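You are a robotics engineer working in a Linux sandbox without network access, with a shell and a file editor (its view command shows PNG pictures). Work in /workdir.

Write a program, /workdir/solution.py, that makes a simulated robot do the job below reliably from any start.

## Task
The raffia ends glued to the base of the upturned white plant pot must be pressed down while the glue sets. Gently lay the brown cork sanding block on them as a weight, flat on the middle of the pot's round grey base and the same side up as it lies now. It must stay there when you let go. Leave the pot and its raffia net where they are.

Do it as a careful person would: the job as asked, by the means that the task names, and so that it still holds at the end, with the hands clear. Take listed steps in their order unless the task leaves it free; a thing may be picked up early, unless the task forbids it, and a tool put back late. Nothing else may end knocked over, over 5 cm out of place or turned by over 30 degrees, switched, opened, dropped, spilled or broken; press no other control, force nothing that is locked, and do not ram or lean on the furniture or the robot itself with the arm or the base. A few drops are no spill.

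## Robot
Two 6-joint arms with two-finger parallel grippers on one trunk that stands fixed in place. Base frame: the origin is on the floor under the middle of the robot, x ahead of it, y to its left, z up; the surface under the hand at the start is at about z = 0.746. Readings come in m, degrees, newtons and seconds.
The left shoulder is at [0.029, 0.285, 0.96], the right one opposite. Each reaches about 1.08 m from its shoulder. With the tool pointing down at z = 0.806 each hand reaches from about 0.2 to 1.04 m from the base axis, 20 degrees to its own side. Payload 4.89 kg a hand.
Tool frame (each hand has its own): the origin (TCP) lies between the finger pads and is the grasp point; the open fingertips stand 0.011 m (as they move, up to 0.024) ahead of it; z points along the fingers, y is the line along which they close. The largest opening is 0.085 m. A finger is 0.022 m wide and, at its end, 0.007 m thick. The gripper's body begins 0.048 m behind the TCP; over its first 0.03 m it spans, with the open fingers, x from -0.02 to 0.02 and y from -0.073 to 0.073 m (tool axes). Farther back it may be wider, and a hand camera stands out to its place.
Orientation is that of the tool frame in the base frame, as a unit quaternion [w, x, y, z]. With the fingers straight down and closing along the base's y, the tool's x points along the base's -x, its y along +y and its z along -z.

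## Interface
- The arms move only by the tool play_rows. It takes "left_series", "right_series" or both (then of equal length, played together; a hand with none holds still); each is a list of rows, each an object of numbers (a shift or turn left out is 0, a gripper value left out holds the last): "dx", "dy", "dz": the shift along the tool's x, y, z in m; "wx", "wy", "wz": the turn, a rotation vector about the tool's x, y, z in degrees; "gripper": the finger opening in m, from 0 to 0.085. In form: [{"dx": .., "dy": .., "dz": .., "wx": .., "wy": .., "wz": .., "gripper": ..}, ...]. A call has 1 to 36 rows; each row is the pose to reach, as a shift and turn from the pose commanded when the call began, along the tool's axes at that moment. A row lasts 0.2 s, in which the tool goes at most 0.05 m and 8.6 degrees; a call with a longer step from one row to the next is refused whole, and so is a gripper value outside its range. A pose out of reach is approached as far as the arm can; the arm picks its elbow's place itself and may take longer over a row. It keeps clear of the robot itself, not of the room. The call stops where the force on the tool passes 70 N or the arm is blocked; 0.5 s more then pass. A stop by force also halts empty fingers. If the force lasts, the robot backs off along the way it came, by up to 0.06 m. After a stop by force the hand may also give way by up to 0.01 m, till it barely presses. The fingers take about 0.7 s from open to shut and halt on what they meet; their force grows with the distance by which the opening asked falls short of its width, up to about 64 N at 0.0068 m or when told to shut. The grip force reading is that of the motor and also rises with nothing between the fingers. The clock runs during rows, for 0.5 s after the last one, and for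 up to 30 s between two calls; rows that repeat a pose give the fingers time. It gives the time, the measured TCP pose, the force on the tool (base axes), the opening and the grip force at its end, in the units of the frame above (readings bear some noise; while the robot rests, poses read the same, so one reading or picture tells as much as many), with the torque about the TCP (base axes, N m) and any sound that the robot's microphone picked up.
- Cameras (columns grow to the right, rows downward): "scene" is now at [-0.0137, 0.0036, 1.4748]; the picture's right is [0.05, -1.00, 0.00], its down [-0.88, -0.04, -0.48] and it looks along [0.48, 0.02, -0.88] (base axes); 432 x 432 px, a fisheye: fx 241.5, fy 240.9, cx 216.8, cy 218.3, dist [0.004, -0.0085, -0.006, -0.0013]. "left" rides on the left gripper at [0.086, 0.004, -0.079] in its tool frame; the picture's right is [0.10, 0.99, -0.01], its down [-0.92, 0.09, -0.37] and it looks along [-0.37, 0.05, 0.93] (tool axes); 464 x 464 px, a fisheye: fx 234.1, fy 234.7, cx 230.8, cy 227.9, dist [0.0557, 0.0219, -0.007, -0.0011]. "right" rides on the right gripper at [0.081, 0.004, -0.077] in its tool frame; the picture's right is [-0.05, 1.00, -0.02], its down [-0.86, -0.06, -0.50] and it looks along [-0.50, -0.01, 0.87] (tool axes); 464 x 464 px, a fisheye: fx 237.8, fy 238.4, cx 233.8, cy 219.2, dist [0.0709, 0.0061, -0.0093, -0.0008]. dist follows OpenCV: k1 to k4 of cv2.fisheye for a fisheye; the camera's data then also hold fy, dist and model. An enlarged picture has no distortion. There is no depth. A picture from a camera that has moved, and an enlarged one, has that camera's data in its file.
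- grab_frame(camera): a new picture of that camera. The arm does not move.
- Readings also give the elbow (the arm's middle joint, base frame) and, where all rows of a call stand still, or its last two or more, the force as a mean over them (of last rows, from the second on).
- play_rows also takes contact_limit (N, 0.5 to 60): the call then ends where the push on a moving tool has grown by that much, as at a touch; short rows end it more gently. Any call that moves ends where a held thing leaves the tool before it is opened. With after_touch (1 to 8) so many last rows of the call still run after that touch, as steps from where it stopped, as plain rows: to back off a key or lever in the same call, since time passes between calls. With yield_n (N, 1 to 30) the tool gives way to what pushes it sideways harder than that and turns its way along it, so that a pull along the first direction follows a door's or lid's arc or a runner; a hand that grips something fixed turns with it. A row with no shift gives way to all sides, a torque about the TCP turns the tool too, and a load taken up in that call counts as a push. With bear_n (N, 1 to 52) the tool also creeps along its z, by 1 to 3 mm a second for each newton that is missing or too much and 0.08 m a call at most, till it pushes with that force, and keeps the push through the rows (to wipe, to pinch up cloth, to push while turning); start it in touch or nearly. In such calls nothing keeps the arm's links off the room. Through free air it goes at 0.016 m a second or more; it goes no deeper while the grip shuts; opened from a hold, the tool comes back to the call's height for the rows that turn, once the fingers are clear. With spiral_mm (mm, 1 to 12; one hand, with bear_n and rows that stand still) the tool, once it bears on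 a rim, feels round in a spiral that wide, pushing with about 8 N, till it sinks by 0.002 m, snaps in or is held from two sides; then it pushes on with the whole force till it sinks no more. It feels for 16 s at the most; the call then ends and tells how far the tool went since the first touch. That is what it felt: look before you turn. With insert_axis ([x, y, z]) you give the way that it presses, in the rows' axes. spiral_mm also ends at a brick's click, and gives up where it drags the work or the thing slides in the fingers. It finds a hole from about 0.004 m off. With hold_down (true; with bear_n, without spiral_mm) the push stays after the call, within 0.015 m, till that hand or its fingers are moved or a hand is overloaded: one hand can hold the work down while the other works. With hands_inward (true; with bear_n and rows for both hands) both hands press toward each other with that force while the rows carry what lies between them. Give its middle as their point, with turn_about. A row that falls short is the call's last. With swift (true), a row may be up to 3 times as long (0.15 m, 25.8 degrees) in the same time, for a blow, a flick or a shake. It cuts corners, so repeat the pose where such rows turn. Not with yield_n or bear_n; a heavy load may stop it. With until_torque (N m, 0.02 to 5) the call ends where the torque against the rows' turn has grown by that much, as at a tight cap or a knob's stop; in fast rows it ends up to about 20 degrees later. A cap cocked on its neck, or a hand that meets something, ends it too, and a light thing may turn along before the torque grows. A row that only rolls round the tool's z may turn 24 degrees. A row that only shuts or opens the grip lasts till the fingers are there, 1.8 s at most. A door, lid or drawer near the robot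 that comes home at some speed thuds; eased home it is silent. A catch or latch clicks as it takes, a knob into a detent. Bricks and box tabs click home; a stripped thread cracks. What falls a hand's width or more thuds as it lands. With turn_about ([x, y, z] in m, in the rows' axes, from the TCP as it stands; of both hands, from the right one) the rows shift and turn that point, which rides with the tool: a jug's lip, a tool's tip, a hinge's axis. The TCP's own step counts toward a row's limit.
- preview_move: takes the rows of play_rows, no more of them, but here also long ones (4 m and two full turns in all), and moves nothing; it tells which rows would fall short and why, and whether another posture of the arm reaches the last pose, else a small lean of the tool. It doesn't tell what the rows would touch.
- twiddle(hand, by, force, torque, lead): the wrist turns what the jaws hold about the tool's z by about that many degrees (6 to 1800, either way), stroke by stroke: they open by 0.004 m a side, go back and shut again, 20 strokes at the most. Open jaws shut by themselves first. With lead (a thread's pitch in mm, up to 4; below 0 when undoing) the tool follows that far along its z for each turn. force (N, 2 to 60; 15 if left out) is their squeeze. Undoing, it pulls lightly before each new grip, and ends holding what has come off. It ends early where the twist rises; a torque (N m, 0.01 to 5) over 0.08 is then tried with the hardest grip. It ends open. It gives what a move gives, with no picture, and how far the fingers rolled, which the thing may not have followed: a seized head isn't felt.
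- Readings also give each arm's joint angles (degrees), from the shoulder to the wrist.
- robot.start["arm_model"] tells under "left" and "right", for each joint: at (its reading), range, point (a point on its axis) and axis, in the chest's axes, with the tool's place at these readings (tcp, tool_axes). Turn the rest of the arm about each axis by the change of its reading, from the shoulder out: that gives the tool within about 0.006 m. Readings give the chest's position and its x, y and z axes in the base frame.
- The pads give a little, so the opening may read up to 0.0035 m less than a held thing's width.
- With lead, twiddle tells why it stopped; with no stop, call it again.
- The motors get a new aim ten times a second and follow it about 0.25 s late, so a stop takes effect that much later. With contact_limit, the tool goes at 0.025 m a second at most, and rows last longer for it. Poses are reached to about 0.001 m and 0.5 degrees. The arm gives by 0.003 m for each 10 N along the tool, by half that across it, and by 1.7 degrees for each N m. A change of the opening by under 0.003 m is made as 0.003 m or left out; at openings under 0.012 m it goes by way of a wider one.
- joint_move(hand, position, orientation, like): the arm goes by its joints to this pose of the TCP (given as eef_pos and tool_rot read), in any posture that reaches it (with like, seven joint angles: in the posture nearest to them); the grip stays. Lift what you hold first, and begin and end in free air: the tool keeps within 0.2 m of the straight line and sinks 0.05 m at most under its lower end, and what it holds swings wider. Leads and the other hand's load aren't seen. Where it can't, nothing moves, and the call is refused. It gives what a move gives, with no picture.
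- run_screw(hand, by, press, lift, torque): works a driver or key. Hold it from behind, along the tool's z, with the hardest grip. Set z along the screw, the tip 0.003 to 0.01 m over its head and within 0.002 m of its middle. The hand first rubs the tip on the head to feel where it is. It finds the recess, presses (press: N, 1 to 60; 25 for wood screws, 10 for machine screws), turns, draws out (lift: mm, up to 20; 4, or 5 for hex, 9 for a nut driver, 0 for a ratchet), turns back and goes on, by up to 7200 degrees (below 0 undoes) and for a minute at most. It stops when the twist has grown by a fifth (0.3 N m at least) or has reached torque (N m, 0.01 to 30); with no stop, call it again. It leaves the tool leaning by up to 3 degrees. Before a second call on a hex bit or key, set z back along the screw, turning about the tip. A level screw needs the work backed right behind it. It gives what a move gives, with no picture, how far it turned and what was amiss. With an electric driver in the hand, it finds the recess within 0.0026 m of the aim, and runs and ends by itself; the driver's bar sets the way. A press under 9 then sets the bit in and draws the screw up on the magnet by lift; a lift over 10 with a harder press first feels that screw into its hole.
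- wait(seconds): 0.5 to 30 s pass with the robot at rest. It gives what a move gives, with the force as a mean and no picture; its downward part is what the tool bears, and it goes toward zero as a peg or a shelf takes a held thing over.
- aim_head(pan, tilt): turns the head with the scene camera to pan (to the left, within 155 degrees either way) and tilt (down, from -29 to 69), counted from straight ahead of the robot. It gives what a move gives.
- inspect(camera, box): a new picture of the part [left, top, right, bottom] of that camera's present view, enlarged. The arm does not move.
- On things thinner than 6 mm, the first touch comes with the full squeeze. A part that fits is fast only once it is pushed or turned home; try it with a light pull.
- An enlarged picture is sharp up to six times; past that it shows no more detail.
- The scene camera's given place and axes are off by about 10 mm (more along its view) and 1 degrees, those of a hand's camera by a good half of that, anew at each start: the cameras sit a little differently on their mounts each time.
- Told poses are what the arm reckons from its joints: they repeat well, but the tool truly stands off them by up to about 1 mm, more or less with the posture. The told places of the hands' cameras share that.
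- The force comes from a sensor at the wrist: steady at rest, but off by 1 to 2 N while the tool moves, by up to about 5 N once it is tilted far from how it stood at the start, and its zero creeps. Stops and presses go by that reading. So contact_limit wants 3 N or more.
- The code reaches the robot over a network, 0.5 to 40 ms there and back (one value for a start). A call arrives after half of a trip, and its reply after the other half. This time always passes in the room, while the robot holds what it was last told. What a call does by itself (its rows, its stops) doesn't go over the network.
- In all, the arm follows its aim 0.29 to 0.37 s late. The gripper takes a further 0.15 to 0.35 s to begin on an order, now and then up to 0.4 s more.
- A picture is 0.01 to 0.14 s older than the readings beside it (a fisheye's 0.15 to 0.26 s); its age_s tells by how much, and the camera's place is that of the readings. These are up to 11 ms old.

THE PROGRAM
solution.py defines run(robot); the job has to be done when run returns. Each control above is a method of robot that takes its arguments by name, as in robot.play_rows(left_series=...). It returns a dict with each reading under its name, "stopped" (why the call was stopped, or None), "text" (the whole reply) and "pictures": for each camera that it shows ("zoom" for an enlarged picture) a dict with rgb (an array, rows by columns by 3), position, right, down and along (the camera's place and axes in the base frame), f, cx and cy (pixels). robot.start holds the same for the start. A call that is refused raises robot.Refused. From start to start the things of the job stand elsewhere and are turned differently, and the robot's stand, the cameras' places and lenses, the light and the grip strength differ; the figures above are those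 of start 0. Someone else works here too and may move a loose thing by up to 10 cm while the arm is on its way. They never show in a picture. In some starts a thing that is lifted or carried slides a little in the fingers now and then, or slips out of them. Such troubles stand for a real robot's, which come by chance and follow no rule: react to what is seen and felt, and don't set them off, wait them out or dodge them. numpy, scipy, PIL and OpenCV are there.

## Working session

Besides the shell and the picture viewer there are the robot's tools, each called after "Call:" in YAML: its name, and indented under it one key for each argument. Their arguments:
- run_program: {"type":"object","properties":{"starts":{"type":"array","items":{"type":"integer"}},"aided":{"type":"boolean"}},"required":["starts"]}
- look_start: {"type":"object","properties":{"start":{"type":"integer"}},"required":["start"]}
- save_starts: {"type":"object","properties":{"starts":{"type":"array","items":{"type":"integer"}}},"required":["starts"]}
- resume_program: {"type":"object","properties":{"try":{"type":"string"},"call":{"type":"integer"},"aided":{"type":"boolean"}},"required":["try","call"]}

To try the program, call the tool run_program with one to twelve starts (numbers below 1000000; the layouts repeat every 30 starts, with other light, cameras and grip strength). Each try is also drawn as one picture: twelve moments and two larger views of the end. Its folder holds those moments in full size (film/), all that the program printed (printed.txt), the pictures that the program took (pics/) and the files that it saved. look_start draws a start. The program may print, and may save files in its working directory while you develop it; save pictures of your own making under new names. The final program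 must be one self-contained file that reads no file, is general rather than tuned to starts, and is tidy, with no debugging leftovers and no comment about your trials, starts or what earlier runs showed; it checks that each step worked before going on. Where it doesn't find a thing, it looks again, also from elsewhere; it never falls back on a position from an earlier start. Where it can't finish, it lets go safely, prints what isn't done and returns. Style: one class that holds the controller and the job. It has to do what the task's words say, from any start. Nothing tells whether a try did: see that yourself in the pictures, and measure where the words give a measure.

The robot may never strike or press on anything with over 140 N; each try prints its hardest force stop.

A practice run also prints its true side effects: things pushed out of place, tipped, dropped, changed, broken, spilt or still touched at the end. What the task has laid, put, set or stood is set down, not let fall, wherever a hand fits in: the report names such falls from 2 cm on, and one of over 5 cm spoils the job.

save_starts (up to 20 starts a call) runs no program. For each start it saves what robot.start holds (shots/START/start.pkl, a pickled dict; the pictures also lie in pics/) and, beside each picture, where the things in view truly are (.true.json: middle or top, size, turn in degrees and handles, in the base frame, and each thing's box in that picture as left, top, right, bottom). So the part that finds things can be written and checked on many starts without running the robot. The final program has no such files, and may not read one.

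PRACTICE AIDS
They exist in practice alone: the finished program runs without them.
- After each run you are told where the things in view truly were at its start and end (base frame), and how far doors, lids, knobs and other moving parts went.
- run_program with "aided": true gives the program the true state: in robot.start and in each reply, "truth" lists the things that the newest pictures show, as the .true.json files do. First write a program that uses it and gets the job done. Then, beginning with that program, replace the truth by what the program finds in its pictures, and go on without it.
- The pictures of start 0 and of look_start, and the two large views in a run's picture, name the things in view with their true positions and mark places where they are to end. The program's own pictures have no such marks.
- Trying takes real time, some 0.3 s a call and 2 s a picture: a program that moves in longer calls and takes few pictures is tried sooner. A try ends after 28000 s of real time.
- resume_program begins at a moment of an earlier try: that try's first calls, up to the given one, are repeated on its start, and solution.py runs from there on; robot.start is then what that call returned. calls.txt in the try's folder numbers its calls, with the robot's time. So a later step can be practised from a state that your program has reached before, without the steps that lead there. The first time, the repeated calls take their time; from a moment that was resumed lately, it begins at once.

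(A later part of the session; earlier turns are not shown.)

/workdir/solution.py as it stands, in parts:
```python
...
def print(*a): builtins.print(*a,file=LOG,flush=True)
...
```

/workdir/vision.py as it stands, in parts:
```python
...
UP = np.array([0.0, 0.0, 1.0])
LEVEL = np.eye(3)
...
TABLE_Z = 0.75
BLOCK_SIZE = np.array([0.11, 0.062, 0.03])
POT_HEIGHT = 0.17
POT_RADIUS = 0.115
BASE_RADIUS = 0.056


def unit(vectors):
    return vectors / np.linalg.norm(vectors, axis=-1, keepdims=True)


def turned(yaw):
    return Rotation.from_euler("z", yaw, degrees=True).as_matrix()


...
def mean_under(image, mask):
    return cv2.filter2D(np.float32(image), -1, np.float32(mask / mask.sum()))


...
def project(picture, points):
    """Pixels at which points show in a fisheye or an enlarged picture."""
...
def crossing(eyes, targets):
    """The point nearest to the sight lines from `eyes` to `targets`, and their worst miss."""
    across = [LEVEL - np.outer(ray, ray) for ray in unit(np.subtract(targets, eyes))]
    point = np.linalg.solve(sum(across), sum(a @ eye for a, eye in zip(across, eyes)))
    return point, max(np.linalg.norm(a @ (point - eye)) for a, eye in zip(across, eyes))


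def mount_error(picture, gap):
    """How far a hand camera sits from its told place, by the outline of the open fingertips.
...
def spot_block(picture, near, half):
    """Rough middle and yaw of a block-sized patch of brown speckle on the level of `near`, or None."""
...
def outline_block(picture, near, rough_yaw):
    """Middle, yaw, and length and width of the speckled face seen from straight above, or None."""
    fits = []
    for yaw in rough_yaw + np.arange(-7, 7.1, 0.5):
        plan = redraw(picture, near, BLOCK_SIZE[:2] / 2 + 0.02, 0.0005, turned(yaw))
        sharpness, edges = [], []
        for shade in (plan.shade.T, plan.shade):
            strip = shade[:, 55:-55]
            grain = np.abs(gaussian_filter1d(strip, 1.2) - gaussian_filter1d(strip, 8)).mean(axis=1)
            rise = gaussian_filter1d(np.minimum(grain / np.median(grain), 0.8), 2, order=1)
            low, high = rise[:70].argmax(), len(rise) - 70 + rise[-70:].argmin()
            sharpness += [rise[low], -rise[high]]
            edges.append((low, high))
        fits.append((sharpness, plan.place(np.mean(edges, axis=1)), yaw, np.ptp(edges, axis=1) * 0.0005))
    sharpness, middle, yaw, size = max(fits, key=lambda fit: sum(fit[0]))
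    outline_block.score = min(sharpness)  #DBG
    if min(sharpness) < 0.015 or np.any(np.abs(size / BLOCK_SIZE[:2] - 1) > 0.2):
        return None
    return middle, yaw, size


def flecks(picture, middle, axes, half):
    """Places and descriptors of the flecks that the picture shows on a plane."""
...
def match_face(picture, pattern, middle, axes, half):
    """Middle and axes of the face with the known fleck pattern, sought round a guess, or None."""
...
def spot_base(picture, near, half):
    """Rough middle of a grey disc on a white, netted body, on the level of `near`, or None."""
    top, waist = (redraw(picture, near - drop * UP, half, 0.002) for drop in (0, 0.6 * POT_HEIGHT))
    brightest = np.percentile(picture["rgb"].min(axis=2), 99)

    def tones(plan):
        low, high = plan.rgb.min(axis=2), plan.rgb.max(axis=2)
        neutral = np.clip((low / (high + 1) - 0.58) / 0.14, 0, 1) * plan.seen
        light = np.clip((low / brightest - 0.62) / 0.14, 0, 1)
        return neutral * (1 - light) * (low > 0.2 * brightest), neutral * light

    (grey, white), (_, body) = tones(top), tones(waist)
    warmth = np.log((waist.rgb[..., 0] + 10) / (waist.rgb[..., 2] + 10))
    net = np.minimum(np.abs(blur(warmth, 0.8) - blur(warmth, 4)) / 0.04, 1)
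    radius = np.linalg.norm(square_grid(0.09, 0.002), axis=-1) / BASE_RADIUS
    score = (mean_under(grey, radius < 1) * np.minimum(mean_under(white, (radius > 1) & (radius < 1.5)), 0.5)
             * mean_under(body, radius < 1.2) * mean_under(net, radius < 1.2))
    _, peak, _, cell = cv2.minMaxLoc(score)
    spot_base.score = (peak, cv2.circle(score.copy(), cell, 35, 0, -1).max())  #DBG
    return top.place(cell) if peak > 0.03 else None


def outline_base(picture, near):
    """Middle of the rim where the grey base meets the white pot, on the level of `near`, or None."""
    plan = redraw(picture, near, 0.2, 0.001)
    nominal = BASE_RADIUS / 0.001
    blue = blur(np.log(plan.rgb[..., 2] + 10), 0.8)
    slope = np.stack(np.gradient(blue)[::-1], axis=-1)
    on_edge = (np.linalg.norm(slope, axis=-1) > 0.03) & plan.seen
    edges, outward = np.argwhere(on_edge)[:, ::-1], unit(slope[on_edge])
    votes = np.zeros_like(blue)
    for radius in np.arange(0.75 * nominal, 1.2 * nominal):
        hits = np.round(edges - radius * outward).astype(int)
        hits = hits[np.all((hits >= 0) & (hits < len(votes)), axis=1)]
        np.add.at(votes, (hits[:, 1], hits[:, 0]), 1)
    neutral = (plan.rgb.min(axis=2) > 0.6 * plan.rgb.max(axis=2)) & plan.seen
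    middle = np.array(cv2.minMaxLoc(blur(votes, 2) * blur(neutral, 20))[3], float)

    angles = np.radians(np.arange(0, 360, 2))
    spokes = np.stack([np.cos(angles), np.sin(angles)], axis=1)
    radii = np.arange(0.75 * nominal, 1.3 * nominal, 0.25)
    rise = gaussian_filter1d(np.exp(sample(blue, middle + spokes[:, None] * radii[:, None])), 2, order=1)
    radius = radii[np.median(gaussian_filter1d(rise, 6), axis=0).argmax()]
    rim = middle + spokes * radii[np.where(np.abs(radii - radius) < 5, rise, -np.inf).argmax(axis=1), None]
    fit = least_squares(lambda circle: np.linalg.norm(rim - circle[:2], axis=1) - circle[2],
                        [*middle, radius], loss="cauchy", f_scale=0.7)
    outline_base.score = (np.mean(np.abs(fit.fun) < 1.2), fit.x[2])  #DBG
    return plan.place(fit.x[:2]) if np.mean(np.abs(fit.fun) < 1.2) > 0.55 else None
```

View /workdir/m.png

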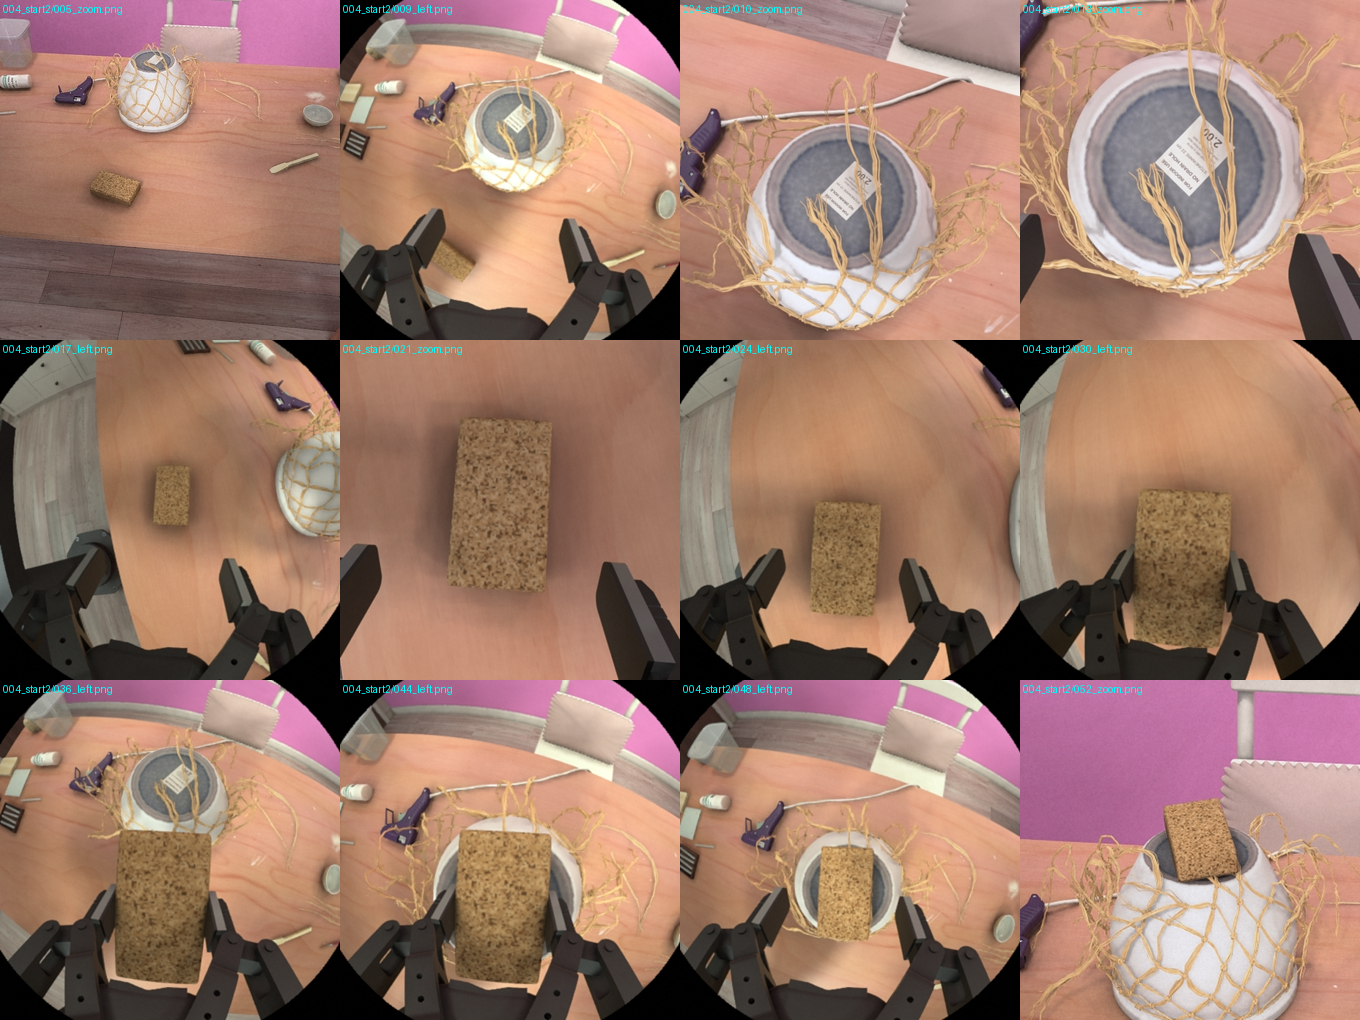

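```bash
cd /workdir && python - <<'EOF'
s=open('vision.py').read()
s=s.replace("BASE_RADIUS = 0.056\n", '''BASE_RADIUS = 0.062

# The arm (m, degrees). The twist is the hand's turn about the vertical from the middle of its range.
SIDES = {"left": 1, "right": -1}
SHOULDER = np.array([0.06, 0.42, 0.96])
ARM_OFFSET, ARM_LENGTH, WRIST_LINK, HAND_LENGTH = 0.134, 0.817, 0.1, 0.242
CAMERA = np.array([0.085, 0.0, -0.08])
MOST_TWIST = 173
OPEN = 0.085

# The way of working (m, degrees, N). Leaning lengthens the reach and turns the hand's camera straight down.
PARKED = np.array([0.42, 0.6, 1.12])
LEAN = 30
LAY_TWIST = 150
OVER_POT = 0.085
GRASP_DEPTH = 0.004
SQUEEZE = 0.008
TOUCH = 1.5
BUMP = 8
ATTEMPTS = 10
''')
s=s.replace("""(mean_under(grey, radius < 1) * np.minimum(mean_under(white, (radius > 1) & (radius < 1.5)), 0.5)
             * mean_under(body, radius < 1.2) * mean_under(net, radius < 1.2))""","""(mean_under(grey, radius < 0.9) * np.minimum(mean_under(white, (radius > 0.9) & (radius < 1.35)), 0.5)
             * mean_under(body, radius < 1.1) * mean_under(net, radius < 1.1))""")
s=s.replace("np.arange(0.75 * nominal, 1.2 * nominal)","np.arange(0.75 * nominal, 1.15 * nominal)").replace("np.arange(0.75 * nominal, 1.3 * nominal, 0.25)","np.arange(0.75 * nominal, 1.25 * nominal, 0.25)")
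s=s.replace('''def outline_base(picture, near):
    """Middle of the rim where the grey base meets the white pot, on the level of `near`, or None."""''','''def outline_base(picture, near, share=0.55):
    """Middle of the grey base's rim on the level of `near`; None if less than `share` of the rim shows."""''').replace("< 1.2) > 0.55 else None","< 1.2) > share else None")
open('vision.py','w').write(s)
EOF
cat > control.py <<'EOF'


def shoulder(hand):
    return SHOULDER * (1, SIDES[hand], 1)


def bearing(hand, place):
    """Direction in which the arm stretches to reach `place`."""
    x, y, _ = place - shoulder(hand)
    return np.degrees(np.arctan2(y, x) + SIDES[hand] * np.arcsin(ARM_OFFSET / max(np.hypot(x, y), ARM_OFFSET)))


def tool_axes(hand, place, twist, lean=LEAN):
    """Axes of a hand that points down but for its lean, which swings the fingertips under the camera."""
    heading = bearing(hand, place) + 180 + SIDES[hand] * twist
    return Rotation.from_euler("ZYX", [heading, -lean, 180], degrees=True).as_matrix()


def twist_and_lean(hand, place, axes):
    heading, pitch, _ = Rotation.from_matrix(axes).as_euler("ZYX", degrees=True)
    return SIDES[hand] * ((heading - bearing(hand, place)) % 360 - 180), -pitch


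def spare_reach(hand, place, twist, lean=LEAN):
    """How much farther the arm could stretch in this pose."""
    along = tool_axes(hand, place, twist, lean)[:, 2]
    wrist = place - HAND_LENGTH * along
    outward, across, _ = turned(bearing(hand, wrist)).T
    span = wrist - WRIST_LINK * unit(np.cross(along, across)) - shoulder(hand)
    return ARM_LENGTH - np.hypot(span @ outward, span[2])


def require(condition, trouble):
    if not condition:
        raise RuntimeError(trouble)


class Job:
    """Finds the pot and the block, lays the block on the pot and checks it. A failed step raises RuntimeError."""

    def __init__(self, robot):
        self.robot = robot
        self.reading = robot.start
        self.hand = "left"
        self.mount_errors = {}
        self.base = None        # middle of the pot's base
        self.base_sure = False
        self.block = None       # middle and axes of the block's upper face
        self.pattern = None     # the flecks on that face
        self.width = None
        self.first_grasp = None

    # Moving

    def pose(self, hand=None):
        hand = hand or self.hand
        axes = Rotation.from_quat(np.roll(self.reading[f"{hand}_tool_rot"], -1)).as_matrix()
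        return np.array(self.reading[f"{hand}_eef_pos"]), axes

    def stance(self):
        return twist_and_lean(self.hand, *self.pose())

    def play(self, hand, rows, **guard):
        self.reading = self.robot.play_rows(**{f"{hand}_series": rows}, **guard)
        self.log("play", len(rows), *(self.reading[f"{hand}_{k}"] for k in ("eef_pos", "contact_force", "finger_gap", "finger_force", "joint angles")), self.reading["stopped"])  #DBG
        require(not self.reading["stopped"], self.reading["stopped"])

    def move(self, place, twist, lean=LEAN, step=0.025, hand=None, **guard):
        """Go in a straight line, by at most `step` a row, while the twist and the lean change evenly."""
        hand = hand or self.hand
        start, axes = self.pose(hand)
        ends = np.array([[*start, *twist_and_lean(hand, start, axes)], [*place, twist, lean]])
        change = np.abs(ends[1] - ends[0])
        count = int(np.linalg.norm(change[:3]) / step + change[3:].sum() / 6) + 1
        path = np.linspace(*ends, count + 1)[1:]
        for part in np.array_split(path, count // 25 + 1):
            start, axes = self.pose(hand)
            rows = []
            for point in part:
                turn = Rotation.from_matrix(axes.T @ tool_axes(hand, point[:3], *point[3:]))
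                values = [*(point[:3] - start) @ axes, *turn.as_rotvec(degrees=True)]
                rows.append(dict(zip(("dx", "dy", "dz", "wx", "wy", "wz"), map(float, values))))
            self.play(hand, rows, **guard)
        require(np.linalg.norm(self.pose(hand)[0] - place) < 0.012, "the arm can't reach that far")

    def grip(self, *openings):
        self.play(self.hand, [{"gripper": float(opening)} for opening in openings])

    def holding(self):
        gap, force = (self.reading[f"{self.hand}_finger_{name}"] for name in ("gap", "force"))
        return self.width is not None and abs(gap - self.width) < 0.012 and force > 3

    def above(self, spot):
        return np.array([*spot[:2], self.base[2] + OVER_POT])

    def short_of(self, spot, distance):
        return spot - distance * turned(bearing(self.hand, spot))[:, 0]

    def rise(self):
        """Go straight up till the hand and its load clear the pot."""
        place, _ = self.pose()
        if self.base is not None and place[2] < self.above(place)[2] - 0.01:
            self.move(self.above(place), *self.stance(), step=0.015)

    def travel(self, spot, twist):
        """Go above `spot`, higher than the pot; wide turns are made where the arm has reach to spare."""
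        self.rise()
        present, _ = self.stance()
        if abs(twist - present) > 30:
            turning_place = self.above(self.short_of(self.base, 0.3))
            self.move(turning_place, present)
            self.move(turning_place, twist)
        self.move(self.above(spot), twist)

    def hover(self, spot, twist):
        """Bring the hand's camera straight above `spot`."""
        self.travel(spot - tool_axes(self.hand, spot, twist) @ CAMERA, twist)

    def park(self):
        self.rise()
        for hand, side in SIDES.items():
            self.move(PARKED * (1, side, 1), *twist_and_lean(hand, *self.pose(hand)), step=0.04, hand=hand)

    def feel_down(self, most):
        """Sink a millimetre at a time till something bears the load."""
        def push():
            self.reading = self.robot.wait(seconds=0.5)
            self.log("push", self.reading[f"{self.hand}_contact_force"])  #DBG
            return self.reading[f"{self.hand}_contact_force"][2]

        free = push()
        row = dict(zip(("dx", "dy", "dz"), map(float, -0.001 * UP @ self.pose()[1])))
        for _ in range(round(most / 0.001)):
            self.play(self.hand, [row])
            if push() - free > TOUCH:
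                return
        raise RuntimeError("nothing is felt under the block")

    # Looking

    def look(self, target=None, half=None, camera=None):
        """A picture taken at rest; with a target, enlarged to show `half` metres each way from it."""
        camera = camera or self.hand
        self.reading = self.robot.wait(seconds=0.5)
        picture = self.robot.grab_frame(camera=camera)["pictures"][camera]
        if target is not None:
            size = len(picture["rgb"])
            reach = int(min(picture["f"] * np.arctan2(half, np.linalg.norm(target - picture["position"])), size / 3))
            column, row = np.clip(project(picture, target), reach, size - reach).astype(int).tolist()
            box = [column - reach, row - reach, column + reach, row + reach]
            picture = self.robot.inspect(camera=camera, box=box)["pictures"]["zoom"]
        self.keep(picture, camera)  #DBG
        if camera in self.mount_errors:
            return dict(picture, position=picture["position"] + self.pose(camera)[1] @ self.mount_errors[camera])
        return picture

    def views(self, level):
        """Pictures of the table, each with its middle on `level`: from the head, then from the hand."""
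        for pan in (0, 20, -20):
            self.park()
            self.robot.aim_head(pan=pan, tilt=45)
            target = turned(pan) @ (0.7, 0.0, level)
            yield self.look(target, 0.4, camera="scene"), target
        for y in (0.2, 0.0, -0.2):
            self.rise()
            self.move((0.55, y, PARKED[2]), self.stance()[0])
            target = np.array([0.7, y, level])
            yield self.look(target, 0.25), target

    def calibrate(self):
        """Learn how the hand's camera really sits, from its dark fingers seen against several backgrounds."""
        pictures = []
        for distance in (0.3, 0.15, 0.0):
            self.hover(self.short_of(self.base, distance), LAY_TWIST)
            pictures.append(self.look())
        place, axes = self.pose()
        blend = dict(pictures[-1], rgb=np.max([picture["rgb"] for picture in pictures], axis=0))
        blend["position"] = blend["position"] - place
        blend.update({key: blend[key] @ axes for key in ("position", "right", "down", "along")})
        error = mount_error(blend, self.reading[f"{self.hand}_finger_gap"])
        self.log("MOUNT", self.hand, error, mount_error.score)  #DBG
        if error is not None:
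            self.mount_errors[self.hand] = error

    def find_base(self):
        for picture, target in self.views(TABLE_Z + POT_HEIGHT):
            guess = spot_base(picture, target, 0.5)
            self.log("SPOTBASE", guess, spot_base.score)  #DBG
            if guess is None:
                continue
            spare, hand = max((spare_reach(hand, guess + OVER_POT * UP, LAY_TWIST), hand) for hand in SIDES)
            if spare < -0.02:
                continue
            self.base = guess
            if self.hand not in self.mount_errors:
                self.calibrate()
            self.base_sure = self.measure_base()
            if self.base_sure:
                return
        raise RuntimeError("the pot's base isn't found")

    def measure_base(self):
        """Cross a slanting and a vertical sight line to the middle of the base."""
        eyes, middles = [], [self.base]
        for distance, half in ((0.14, 0.14), (0.0, 0.1)):
            self.hover(self.short_of(middles[-1], distance), LAY_TWIST)
            picture = self.look(middles[-1], half)
            eyes.append(picture["position"])
            middles.append(outline_base(picture, middles[-1]))
            self.log("OUTBASE", middles[-1], outline_base.score)  #DBG
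            if middles[-1] is None:
                return False
        base, miss = crossing(eyes, middles[1:])
        self.log("BASE", base, miss)  #DBG
        if miss > 0.003 or abs(base[2] - self.base[2]) > 0.04:
            return False
        self.base = base
        return True

    def block_guesses(self):
        """Places where the block may lie, the likeliest first."""
        if self.block is not None:
            yield self.block
        for picture, target in self.views(self.base[2] - POT_HEIGHT + BLOCK_SIZE[2]):
            guess = spot_block(picture, target, 0.45)
            self.log("SPOTBLOCK", guess, spot_block.score)  #DBG
            if guess is not None:
                yield guess[0], turned(guess[1])

    def find_block(self):
        """Get the camera straight above the block, following it if it is moved, and measure how it lies."""
        for middle, axes in self.block_guesses():
            for _ in range(4):
                self.hover(middle, self.grasp_twist(middle, axes))
                on_pot = np.linalg.norm((middle - self.base)[:2]) < POT_RADIUS * 0.8
                middle = np.array([*middle[:2], self.base[2] + BLOCK_SIZE[2] - (0 if on_pot else POT_HEIGHT)])
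                seen = spot_block(self.look(middle, 0.2), middle, 0.22)
                self.log("HOVER", seen, spot_block.score)  #DBG
                if seen is None:
                    break
                if np.linalg.norm(seen[0] - middle) < 0.02 and self.measure_block(*seen):
                    return
                middle, axes = seen[0], turned(seen[1])
        self.block = None
        raise RuntimeError("the block isn't found with its upper face up")

    def measure_block(self, middle, yaw):
        picture = self.look(middle, 0.1)
        if self.pattern is None:
            self.learn_block(picture, middle, yaw)
        self.block = self.pattern and match_face(picture, self.pattern, middle, turned(yaw), 0.1)
        self.log("BLOCK", self.block and self.block[0], self.block and self.block[1][:, 2], self.width, getattr(match_face, "score", 0))  #DBG
        return self.block is not None

    def learn_block(self, picture, middle, yaw):
        """Note the flecks on the block's upper face; a second view gives its height and so their scale."""
        outline = outline_block(picture, middle, yaw)
        self.log("OUTLINE", outline, outline_block.score)  #DBG
        if outline is None:
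            return
        middle, yaw, size = outline
        axes = turned(yaw)
        places, descriptors = flecks(picture, middle, axes, size / 2 - 0.001)
        marks = (places - middle) @ axes
        self.move(self.short_of(self.pose()[0], 0.1), self.stance()[0])
        second = self.look(middle, 0.1)
        again = match_face(second, (marks, descriptors), middle, axes, 0.1)
        if again is None:
            return
        top, miss = crossing([picture["position"], second["position"]], [middle, again[0]])
        self.log("STEREO", top, miss, len(marks), match_face.score)  #DBG
        if miss < 0.002 and abs(top[2] - middle[2]) < 0.02:
            scale = (top - picture["position"])[2] / (middle - picture["position"])[2]
            self.pattern, self.width = (scale * marks, descriptors), scale * size[1]

    def sight_block(self, near, axes):
        """Measure from close by the block that is expected with its upper face at `near`."""
        seen = match_face(self.look(), self.pattern, near, axes, 0.09)
        require(seen is not None, "the block isn't seen where it should be")
        self.log("SIGHT", seen[0], seen[0] - near, seen[1][:, 2], match_face.score)  #DBG
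        self.block = seen
        return seen

    # The job

    def grasp_twist(self, middle, axes):
        """Of the two ways to take the block across its width, the one with more reach and room beside the pot."""
        def merit(twist):
            bulges = middle + np.array([CAMERA, -HAND_LENGTH * UP]) @ tool_axes(self.hand, middle, twist).T - self.base
            room = np.maximum(np.linalg.norm(bulges[:, :2], axis=1) - POT_RADIUS, bulges[:, 2]).min() - 0.06
            reach = spare_reach(self.hand, self.above(middle), twist) - 0.035
            return min(reach, 0), min(room, 0.06), twist

        along = twist_and_lean(self.hand, middle, axes)[0] % 180
        return max(np.clip([along, along - 180], -MOST_TWIST, MOST_TWIST), key=merit)

    def pick(self):
        middle, axes = self.block
        twist = self.grasp_twist(middle, axes)
        self.travel(middle, twist)
        for height, leeway in ((0.04, 0.02), (-GRASP_DEPTH, 0.006)):
            self.move(middle + height * UP, twist, step=0.005, contact_limit=BUMP)
            expected, (middle, axes) = middle, self.sight_block(middle, axes)
            skew = (twist_and_lean(self.hand, middle, axes)[0] - twist + 90) % 180 - 90
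            require(np.linalg.norm(middle - expected) < leeway and abs(skew) < 12, "the block has moved")
            twist = np.clip(twist + skew, -MOST_TWIST, MOST_TWIST)
            self.move(middle + height * UP, twist, step=0.005)
        self.first_grasp = self.first_grasp or (self.pose()[0], twist)
        self.grip(self.width + SQUEEZE, self.width - SQUEEZE)
        require(self.holding(), "the fingers didn't close on the block")
        self.move(middle + 0.02 * UP, twist, step=0.005, contact_limit=BUMP)

    def approach(self):
        """Carry the block to just short of the pot, and make sure that the pot still stands there."""
        for _ in range(3):
            self.travel(self.short_of(self.base, 0.18), LAY_TWIST)
            require(self.holding(), "the block has slipped out")
            seen = outline_base(self.look(self.base, 0.16), self.base)
            self.log("RECHECK", None if seen is None else seen - self.base, outline_base.score)  #DBG
            if seen is None:
                break
            if np.linalg.norm(seen - self.base) < 0.006:
                return
            self.base = seen
        self.base_sure = False
        raise RuntimeError("the pot isn't where it was")

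    def level_over_base(self, height):
        """Hold the block level, its underside `height` above the middle of the base, however it sits in the grip."""
        place, axes = self.pose()
        middle, face = self.sight_block(place + GRASP_DEPTH * UP, LEVEL)
        offset, normal = (middle - place) @ axes, face[:, 2] @ axes
        lean = np.degrees(np.arctan2(normal[0], -normal[2]))
        goal = self.base + (height + BLOCK_SIZE[2]) * UP - tool_axes(self.hand, self.base, LAY_TWIST, lean) @ offset
        self.log("LEVEL", offset, lean, spare_reach(self.hand, goal, LAY_TWIST, lean))  #DBG
        require(abs(lean - LEAN) < 15 and abs(normal[1]) < 0.12 and spare_reach(self.hand, goal, LAY_TWIST, lean) > 0,
                "the block sits askew in the fingers")
        return goal, LAY_TWIST, lean

    def lay(self):
        self.move(*self.level_over_base(0.05), step=0.02)
        self.move(*self.level_over_base(0.03), step=0.004, contact_limit=BUMP)
        self.move(*self.level_over_base(0.016), step=0.003, contact_limit=BUMP)
        self.feel_down(0.03)
        middle, _ = self.sight_block(self.base + BLOCK_SIZE[2] * UP, LEVEL)
        require(np.linalg.norm((middle - self.base)[:2]) < 0.008 and (middle - self.base)[2] < BLOCK_SIZE[2] + 0.015,
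                "the block didn't come down on the middle of the base")
        self.let_go()

    def let_go(self):
        self.grip(self.width + 0.003, OPEN)
        self.move(self.pose()[0] + 0.03 * UP, *self.stance(), step=0.005)

    def check(self):
        """See from above, twice, that the block lies still and flat on the middle of the base."""
        self.hover(self.base, LAY_TWIST)
        for _ in range(2):
            self.robot.wait(seconds=1.0)
            picture = self.look(self.base, 0.11)
            seen = match_face(picture, self.pattern, self.base + BLOCK_SIZE[2] * UP, LEVEL, 0.1)
            require(seen is not None, "the block didn't stay on the base")
            self.block = middle, axes = seen
            rim = outline_base(picture, self.base, share=0.3)
            offset = np.linalg.norm((middle - (self.base if rim is None else rim))[:2])
            tilt = np.degrees(np.arccos(min(axes[2, 2], 1.0)))
            self.log("CHECK", middle, None if rim is None else rim - self.base, outline_base.score, offset, tilt)  #DBG
            require(offset < 0.008 and tilt < 7, "the block doesn't lie flat on the middle of the base")
        return offset, tilt

    def free_hand(self):
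        """Open the hand after a failed step; a block that is still held first goes back on the table."""
        if self.holding():
            place, twist = self.first_grasp
            self.travel(place, twist)
            self.move(place + 0.05 * UP, twist, step=0.005, contact_limit=BUMP)
            self.feel_down(0.06)
            self.block = place, self.pose()[1]
            self.let_go()
        self.grip(OPEN)
        self.rise()

    def attempt(self):
        self.free_hand()
        if not self.base_sure:
            self.find_base()
        self.find_block()
        self.pick()
        try:
            self.approach()
            self.lay()
        finally:
            self.block = self.pose()
        return self.check()

    def run(self):
        outcome = "Not done: the block doesn't lie on the middle of the pot's base."
        for _ in range(ATTEMPTS):
            try:
                offset, tilt = self.attempt()
            except (RuntimeError, self.robot.Refused) as trouble:
                print(f"Setback: {trouble}.")
                self.log("SETBACK", trouble)  #DBG
            else:
                outcome = f"Done: the block lies {offset * 1000:.0f} mm from the base's middle, tilted by {tilt:.0f} degrees."
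                break
        for _ in range(3):
            try:
                self.free_hand()
                self.park()
                break
            except (RuntimeError, self.robot.Refused) as trouble:
                print(f"The hands aren't clear yet: {trouble}.")
        print(outcome)
#DBG
    def log(self, *words):  #DBG
        np.set_printoptions(precision=4, suppress=True, linewidth=200, legacy="1.25")  #DBG
        print(self.reading["time_s"], *words, file=open("out.txt", "a"))  #DBG
#DBG
    def keep(self, picture, camera):  #DBG
        import pickle, inspect  #DBG
        pickle.dump((inspect.stack()[2].function, camera, picture, {k: v for k, v in self.reading.items() if k != "pictures"}, dict(self.mount_errors), self.base, self.block), open("pics.pkl", "ab"))  #DBG


def run(robot):
    Job(robot).run()
EOF
cat > build.py <<'EOF'
import sys
s=open('vision.py').read()+open('control.py').read()
if 'clean' in sys.argv: s=''.join(l for l in s.splitlines(True) if not l.rstrip().endswith('#DBG'))
for a in sys.argv[1:]:
    if a.endswith('.py'): s+='\n\n'+open(a).read()
open('solution.py','w').write(s); compile(s,'solution.py','exec')
EOF
python build.py && python t5.py 2>&1 | head -22
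```

```text
003_start0 [-34. -11.] [24.7 12.5] [96.7 61.3] [96.1 61.5] [96.7 61.3] [96.1 61.4] [ 1.9 -0.   0.8] 0.3
      849 b1 57 [ 0.2  1.5 -1.3] 1.3 b3 402 [ 1.4  0.8 -0.6] 0.0 g0 420 [ 1.2  0.3 -0.4] 0.2 c3 None end None endz None
003_start1 [ -8. -17.] [20.3 16.5] [91.1 61.4] [96.7 62. ] [91.1 61.3] [87.2 61.9] [ 1.7 -2.8  0.4] 0.6
      808 b1 61 [-0.2 -3.3  2.8] 0.6 b3 354 [ 0.7 -2.  -0.8] 0.2 g0 300 [ 0.3 -2.  -0.5] 0.4 c3 349 [ 0.6 -0.6  2.6] 5.8 end 246 [ 2.6 -2.8 -2. ] 1.0 endz 141 [ -6.8 -21.3   1.9] 1.3
004_start10 [-22. -19.] [27.3 13.2] [92.2 59.4] [94.4 59.2] [90.  59.2] [ 1.  -2.2  0.8] 0.3
004_start12 [ -9. -21.] [23.5  8.3] [91.7 62.1] [97.2 62.3] [90.6 62. ] [92.2 50.8] [ 2.2 -2.8 -1.9] 0.3
      830 b1 49 [-3.8 -1.   1.9] 2.0 b3 371 [-0.3 -3.  -0. ] 0.2 g0 338 [-1.2 -1.4 -0.2] 0.2 c3 338 [ 0.6 -1.  -1.3] 0.4 end 247 [ 1.1 -0.8 -0.3] 0.7 endz 171 [ -4.4 -15.2  -6.1] 1.1
004_start13 [ 17. -11.] [25.  15.9] [97.2 62.4] [96.1 63.6] [96.1 62.1] [44.4 56.9] [-2.9  1.4 -1. ] 0.3
      723 b1 26 [-4.4  3.1 -1.2] 0.4 b3 217 [0.7 1.1 0.5] 0.5 g0 270 [ 0.7 -0.4 -0.2] 1.0 c3 228 [ 3.1  0.7 -0.8] 1.0 end 134 [1.3 3.2 1.5] 3.1 endz 192 [ 6.5 -9.6  0.7] 3.5
004_start14 [-26.  -1.] [20.4 14.5] [96.7 62.5] [95.6 62.5] [96.7 62.4] [47.2 57.1] [1.8 0.6 3.4] 0.4
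      834 b1 64 [0.6 2.8 3.1] 1.1 b3 391 [ 1.3  1.9 -0.7] 0.3 g0 378 [ 1.3  0.9 -0.3] 0.5 c3 320 [ 1.8  0.7 -0.6] 0.4 end 278 [1.8 2.7 0.1] 3.3 endz 150 [ -1.9  -0.5 -25. ] 2.7
004_start2 [20. -3.] [29.  17.2] [97.2 63.2] [96.1 63.8] [95.6 63.2] [92.2 51.8] [ 0.6 -1.1  1.5] 0.2
      766 b1 44 [-0.5 -1.4  0.2] 2.5 b3 346 [ 0.8  1.5 -0.3] 0.2 g0 361 [-0.   1.9 -1. ] 0.4 c3 327 [1.4 0.6 1.9] 1.6 end 212 [0.6 2.1 2. ] 4.6 endz 170 [-17.3  -5.7  16.4] 4.0
004_start3 [-7. -3.] [19.8  9.4] [97.2 64.3] [96.1 65.2] [96.7 64.2] [96.7 64.9] [ 1.2 -0.8 -2. ] 0.8
      737 b1 34 [-0.7  0.3 -1.2] 1.5 b3 292 [0.9 0.2 0. ] 0.3 g0 350 [ 0.9  0.  -0.6] 0.4 c3 301 [ 1.5 -0.1 -0.3] 0.4 end 172 [0.1 2.3 0.8] 4.4 endz 153 [ -8.7   1.3 -13.2] 4.1
004_start4 [ 7. -3.] [24.  11.5] [96.1 64.3] [96.1 64.3] [97.2 64.2] [97.2 64.4] [ 1.6 -1.4  2.7] 0.4
      799 b1 50 [1.7 1.  0.6] 1.7 b3 288 [ 1.3 -0.1 -0.2] 0.4 g0 333 [ 1.   0.9 -0.6] 0.3 c3 289 [ 1.2  1.3 -0.8] 0.4 end 204 [ 1.9  2.9 -0.9] 2.7 endz 211 [ 8.2 -1.5 -6.7] 2.6
004_start6 [46.  0.] [24.4 12.4] [90.  62.3] [94.4 62. ] [91.7 62.2] [88.9 61.6] [1.4 2.4 6.3] 0.8
      743 b1 34 [ 5.9  2.9 -1.5] 1.4 b3 330 [3.9 2.5 0.1] 0.2 g0 412 [ 3.9  3.4 -1. ] 0.2 c3 None end None endz None
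004_start9 [-15.  -2.] [22.6 12.7] [97.8 61.4] [96.7 61.1] [97.2 61.2] [96.7 61.2] [ 2.  -1.3  3.2] 0.8
      793 b1 43 [0.3 1.  0.2] 1.2 b3 344 [ 2.3 -0.6 -0.4] 0.2 g0 364 [ 1.2 -0.4 -0.7] 0.3 c3 305 [ 1.6  0.5 -0.4] 0.5 end 243 [ 1.5  2.8 -0.5] 4.0 endz 141 [-3.  -1.5 -2.8] 4.6
0 [846. 110.] [17.1  9.2] [872. 110.] [16.3  7.4]
```

```bash
cd /workdir && python - <<'EOF'
s=open('vision.py').read()
i=s.index("    radius = radii[np.median(gaussian_filter1d(rise, 6)")
s=s[:i]+'''    fits = []
    for radius in nominal * np.arange(0.92, 1.13, 0.04):
        rim = middle + spokes * radii[np.where(np.abs(radii - radius) < 4, rise, -np.inf).argmax(axis=1), None]
        fit = least_squares(lambda circle, points: np.linalg.norm(points - circle[:2], axis=1) - circle[2],
                            [*middle, radius], loss="cauchy", f_scale=0.7, args=(rim,))
        fits.append((np.mean(np.abs(fit.fun) < 1.0), *fit.x))
    agreeing, column, row, _ = max(fits)
    outline_base.score = (agreeing, _)  #DBG
    return plan.place((column, row)) if agreeing > share else None
'''
open('vision.py','w').write(s)
EOF
python build.py && python t5.py 2>&1 | grep start
```

```text
003_start0 [-34. -11.] [24.7 12.5] [97.2 61.2] [96.7 60.9] [97.8 61.3] [96.7 61.4] [ 1.2 -0.3  2.5] 0.3
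003_start1 [ -8. -17.] [20.3 16.5] [95.6 61.3] [96.7 62. ] [92.2 61.3] [86.7 61.9] [ 1.7 -2.9  0.6] 0.5
004_start10 [-22. -19.] [27.3 13.2] [93.9 59.3] [97.2 59.2] [92.2 59.2] [ 0.9 -2.2  0.9] 0.3
004_start12 [ -9. -21.] [23.5  8.3] [93.9 62.1] [97.8 62.3] [93.9 61.9] [91.1 61.3] [ 2.2 -2.8 -1.9] 0.3
004_start13 [ 17. -11.] [25.  15.9] [97.8 62.4] [97.2 63.6] [95.6 62.1] [87.2 62.3] [-2.9  1.4 -1. ] 0.3
004_start14 [-26.  -1.] [20.4 14.5] [97.2 62.5] [96.7 62.5] [98.3 62.3] [81.7 62.5] [1.8 0.6 3.4] 0.4
004_start2 [20. -3.] [29.  17.2] [97.8 63.2] [97.2 63.8] [96.1 63.2] [95.6 63.1] [ 0.6 -1.1  1.4] 0.2
004_start3 [-7. -3.] [19.8  9.4] [97.8 64.3] [96.7 65.2] [96.1 64.2] [95.6 64.9] [ 1.2 -0.8 -2. ] 0.8
004_start4 [ 7. -3.] [24.  11.5] [97.2 64.2] [97.2 64.2] [97.2 64.3] [96.7 64.4] [ 1.5 -1.4  3.1] 0.4
004_start6 [46.  0.] [24.4 12.4] [95.6 62.1] [97.2 62. ] [93.3 62. ] [90.6 61.5] [1.3 2.3 6.3] 0.6
004_start9 [-15.  -2.] [22.6 12.7] [97.8 61.4] [97.2 61.1] [98.9 60.9] [98.3 61.2] [ 2.  -1.3  3.2] 0.8
```

Call:
run_program:
  starts: [0,1,2,6]

```text
start 0: the program ran to its end; ended at 780 s after 789 calls; force stops 0; side effects: none; picture: runs/008_start0/film.png
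truly, at the start (base frame, m): sanding block middle [0.509, -0.119, 0.761], turned -178.0 degrees; white plant pot base top [0.884, 0.115, 0.917], turned -87.0 degrees; wooden pressing stick middle [0.686, -0.281, 0.751], turned 30.0 degrees; raffia tail middle [0.806, 0.116, 0.864]; raffia tail middle [0.801, 0.154, 0.853]; raffia tail middle [0.785, 0.194, 0.837]; raffia tail middle [0.808, 0.118, 0.861]; raffia tail middle [0.829, 0.186, 0.866]; raffia tail middle [0.823, 0.1, 0.868]; raffia tail middle [0.813, 0.204, 0.846]; art brush middle [0.666, -0.533, 0.751], turned 81.0 degrees; spare raffia strand middle [0.79, -0.446, 0.747]; raffia tail middle [0.864, 0.094, 0.877]
truly, at the end (base frame, m): sanding block middle [0.884, 0.115, 0.936], turned -41.0 degrees; white plant pot base top [0.884, 0.115, 0.917], turned -87.0 degrees
Setback: the block doesn't lie flat on the middle of the base.
Setback: the block doesn't lie flat on the middle of the base.
Setback: the block doesn't lie flat on the middle of the base.
Setback: the block doesn't lie flat on the middle of the base.
Setback: the block doesn't lie flat on the middle of the base.
Setback: the block doesn't lie flat on the middle of the base.
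Setback: the block doesn't lie flat on the middle of the base.
Setback: the block doesn't lie flat on the middle of the base.
Setback: the block doesn't lie flat on the middle of the base.
Setback: the block doesn't lie flat on the middle of the base.
Not done: the block doesn't lie on the middle of the pot's base.

start 1: the program ran to its end; ended at 807 s after 847 calls; force stops 0; side effects: none; picture: runs/008_start1/film.png
truly, at the start (base frame, m): sanding block middle [0.718, -0.102, 0.761], turned -78.0 degrees; white plant pot base top [0.95, 0.077, 0.917], turned -93.0 degrees; raffia tail middle [0.86, 0.166, 0.837]; raffia tail middle [0.873, 0.087, 0.864]; raffia tail middle [0.871, 0.125, 0.853]; raffia tail middle [0.875, 0.088, 0.861]
truly, at the end (base frame, m): sanding block middle [0.95, 0.076, 0.936], turned -43.0 degrees; white plant pot base top [0.95, 0.077, 0.917], turned -93.0 degrees
Setback: the block doesn't lie flat on the middle of the base.
Setback: the block doesn't lie flat on the middle of the base.
Setback: the block doesn't lie flat on the middle of the base.
Setback: the block doesn't lie flat on the middle of the base.
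Setback: the block doesn't lie flat on the middle of the base.
Setback: the block doesn't lie flat on the middle of the base.
Setback: the block doesn't lie flat on the middle of the base.
Setback: the block doesn't lie flat on the middle of the base.
Setback: the block doesn't lie flat on the middle of the base.
Setback: the block doesn't lie flat on the middle of the base.
Not done: the block doesn't lie on the middle of the pot's base.

start 2: the program ran to its end; ended at 796 s after 794 calls; force stops 0; side effects: none; picture: runs/008_start2/film.png
truly, at the start (base frame, m): sanding block middle [0.597, 0.141, 0.771], turned 69.0 degrees; white plant pot base top [0.924, 0.057, 0.926], turned -95.0 degrees; wooden pressing stick middle [0.695, -0.326, 0.761], turned 113.0 degrees; raffia tail middle [0.861, -0.008, 0.861]; raffia tail middle [0.881, -0.002, 0.87]; raffia tail middle [0.884, -0.042, 0.847]; raffia tail middle [0.862, 0.051, 0.878]; raffia tail middle [0.848, 0.069, 0.873]; glue stick middle [0.793, 0.612, 0.763], turned -5.0 degrees; raffia tail middle [0.85, 0.071, 0.871]; raffia tail middle [0.838, 0.149, 0.847]; raffia tail middle [0.901, 0.039, 0.886]; glue stick middle [0.812, 0.617, 0.763], turned -5.0 degrees; raffia tail middle [0.866, 0.155, 0.856]
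truly, at the end (base frame, m): sanding block middle [0.922, 0.058, 0.945], turned 135.0 degrees; white plant pot base top [0.924, 0.057, 0.926], turned -95.0 degrees; art brush middle [0.682, -0.578, 0.76], turned 97.0 degrees
Setback: the block doesn't lie flat on the middle of the base.
Setback: the block doesn't lie flat on the middle of the base.
Setback: the block doesn't lie flat on the middle of the base.
Setback: the block doesn't lie flat on the middle of the base.
Setback: the block doesn't lie flat on the middle of the base.
Setback: the block doesn't lie flat on the middle of the base.
Setback: the block doesn't lie flat on the middle of the base.
Setback: the block doesn't lie flat on the middle of the base.
Setback: the block doesn't lie flat on the middle of the base.
Setback: the block doesn't lie flat on the middle of the base.
Not done: the block doesn't lie on the middle of the pot's base.

start 6: the program ran to its end; ended at 770 s after 799 calls; force stops 0; side effects: none; picture: runs/008_start6/film.png
truly, at the start (base frame, m): sanding block middle [0.65, -0.176, 0.764], turned 88.0 degrees; white plant pot base top [0.9, 0.172, 0.92], turned -87.0 degrees; wooden pressing stick middle [0.745, -0.229, 0.755], turned 89.0 degrees; raffia tail middle [0.802, 0.252, 0.84]; raffia tail middle [0.817, 0.213, 0.856]; raffia tail middle [0.823, 0.175, 0.867]; raffia tail middle [0.845, 0.244, 0.869]; raffia tail middle [0.83, 0.262, 0.849]; raffia tail middle [0.825, 0.176, 0.864]; spare raffia strand middle [0.801, -0.388, 0.75]; art brush middle [0.713, -0.469, 0.754], turned 114.0 degrees; raffia tail middle [0.839, 0.158, 0.871]; spare raffia strand middle [0.822, -0.407, 0.75]; raffia tail middle [0.834, 0.296, 0.813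]; raffia tail middle [0.86, 0.278, 0.833]; raffia tail middle [0.88, 0.152, 0.88]
truly, at the end (base frame, m): sanding block middle [0.901, 0.174, 0.939], turned 142.0 degrees; white plant pot base top [0.9, 0.172, 0.92], turned -87.0 degrees
Setback: the block doesn't lie flat on the middle of the base.
Setback: the block doesn't lie flat on the middle of the base.
Setback: the block doesn't lie flat on the middle of the base.
Setback: the block doesn't lie flat on the middle of the base.
Setback: the block doesn't lie flat on the middle of the base.
Setback: the block doesn't lie flat on the middle of the base.
Setback: the block doesn't lie flat on the middle of the base.
Setback: the block doesn't lie flat on the middle of the base.
Setback: the block doesn't lie flat on the middle of the base.
Setback: the block doesn't lie flat on the middle of the base.
Not done: the block doesn't lie on the middle of the pot's base.
```

```bash
cd /workdir; grep -v -e ' play ' runs/008_start2/out.txt | head -42 | cut -c1-220; for s in 0 1 6; do grep CHECK runs/008_start$s/out.txt | head -3| cut -c1-220; done; grep -n "def outline_base" -A3 vision.py
```

```text
8.9 SPOTBASE [0.944 0.054 0.92 ] (0.28615719079971313, 0.17281975)
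31.2 MOUNT left [-0.0012  0.0048  0.0081] 0.78114027
34.4 OUTBASE [0.9276 0.0564 0.92  ] (0.8444444444444444, 62.57531350264157)
37.3 OUTBASE [0.9238 0.0579 0.92  ] (0.9666666666666667, 63.18765431435219)
37.3 BASE [0.9237 0.0575 0.9261] 0.0002548285650319962
44.9 SPOTBLOCK (array([0.596 , 0.136 , 0.7861]), 70.0) 0.012965178117156029
56.4 HOVER (array([0.596 , 0.142 , 0.7861]), 70.0) 0.016140397638082504
57.8 OUTLINE (array([0.5958, 0.1429, 0.7861]), 68.5, array([0.1085, 0.062 ])) 0.098889545
60.9 STEREO [0.5959 0.143  0.7823] 7.461684387075797e-05 804 555
60.9 BLOCK [0.5958 0.143  0.7823] [0.0016 0.0017 1.    ] 0.06272928306312224 546
72.8 SIGHT [0.5964 0.1409 0.7831] [ 0.0006 -0.002   0.0008] [ 0.003  -0.0077  1.    ] 331
77.2 SIGHT [0.5967 0.1404 0.7829] [ 0.0002 -0.0005 -0.0002] [ 0.0026 -0.0082  1.    ] 342
92.4 RECHECK [-0.0004  0.0003  0.    ] (0.8, 60.560287316545136)
93.6 SIGHT [0.7506 0.1026 1.0145] [ 0.0007 -0.0004 -0.001 ] [-0.0011 -0.0039  1.    ] 276
93.6 LEVEL [ 0.0022 -0.0002 -0.0022] 30.14100440539847 0.06421852773509851
97.2 SIGHT [0.9227 0.057  1.0056] [ 0.0003 -0.0002 -0.0007] [0.0051 0.0053 1.    ] 359
97.2 LEVEL [ 0.002  -0.0001 -0.0026] 30.092523569197226 0.0690124692330013
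100.0 SIGHT [0.9245 0.058  0.9866] [ 0.0006 -0.0004 -0.0006] [0.0048 0.0041 1.    ] 338
100.0 LEVEL [ 0.0023 -0.0001 -0.0026] 30.128281358579635 0.07287995705712602
102.8 push [-1.3, 0.1, 0.3]
104.7 push [-1.1, -0.1, 0.0]
106.5 push [-1.3, 0.2, 0.2]
108.4 push [-1.4, -0.1, 0.3]
110.3 push [-1.7, 0.2, 0.1]
112.2 push [-1.7, -0.2, -0.2]
114.1 push [-1.5, 0.1, -0.3]
116.0 push [-1.4, -0.4, 0.0]
117.8 push [-1.6, 0.0, -0.1]
119.7 push [-1.5, -0.3, -0.3]
121.6 push [-1.7, -0.3, -0.1]
123.5 push [-1.4, -0.3, -0.1]
125.4 push [-1.3, -0.2, 0.1]
127.3 push [-1.3, 0.1, 0.0]
129.1 push [-1.4, -0.1, 0.4]
131.1 push [-1.6, 0.3, 1.1]
133.0 push [-1.5, -0.1, 3.1]
134.0 SIGHT [0.924  0.0573 0.9569] [ 0.0003 -0.0002  0.0008] [ 0.003 -0.003  1.   ] 333
143.1 CHECK [0.9234 0.0574 0.9568] [0.033  0.0268 0.    ] (0.35555555555555557, 62.48222636847803) 0.042900692807608255 0.49751951566830394
143.1 SETBACK the block doesn't lie flat on the middle of the base
146.2 HOVER (array([0.9254, 0.0534, 0.9561]), 135.0) 0.010430893860757351
147.6 BLOCK [0.9231 0.0573 0.9567] [-0.0086  0.0029  1.    ] 0.06272928306312224 464
151.1 SIGHT [0.9235 0.0574 0.9571] [0.0004 0.0001 0.0004] [-0.0058  0.0019  1.    ] 355
98.1 RECHECK [ 0.0003 -0.0001  0.    ] (0.8777777777777778, 61.75573350606926)
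145.8 CHECK [0.8838 0.1152 0.9503] [0.0268 0.0428 0.    ] (0.37222222222222223, 62.994942273207855) 0.051099241325818216 1.4254999221492082
167.8 RECHECK [0.0003 0.0002 0.    ] (0.8555555555555555, 61.65069505942739)
86.6 RECHECK [-0.     -0.0001  0.    ] (0.8, 61.23568025841745)
140.2 CHECK [0.9502 0.0751 0.95  ] [0.0182 0.0433 0.    ] (0.3111111111111111, 60.538080412054036) 0.047662625354116035 1.082099468261415
161.4 RECHECK [-0.0002 -0.0001  0.    ] (0.7777777777777778, 61.28081147205444)
89.2 RECHECK [0.0007 0.0014 0.    ] (0.8055555555555556, 61.49104984889095)
136.2 CHECK [0.9012 0.1745 0.953 ] [0.0307 0.0431 0.    ] (0.4, 61.397873631489) 0.052661159607604556 0.915327924352732
157.4 RECHECK [0.0002 0.0017 0.    ] (0.7555555555555555, 61.54238839024082)
241:def outline_base(picture, near, share=0.55):
242-    """Middle of the grey base's rim on the level of `near`; None if less than `share` of the rim shows."""
243-    plan = redraw(picture, near, 0.2, 0.001)
244-    nominal = BASE_RADIUS / 0.001
```

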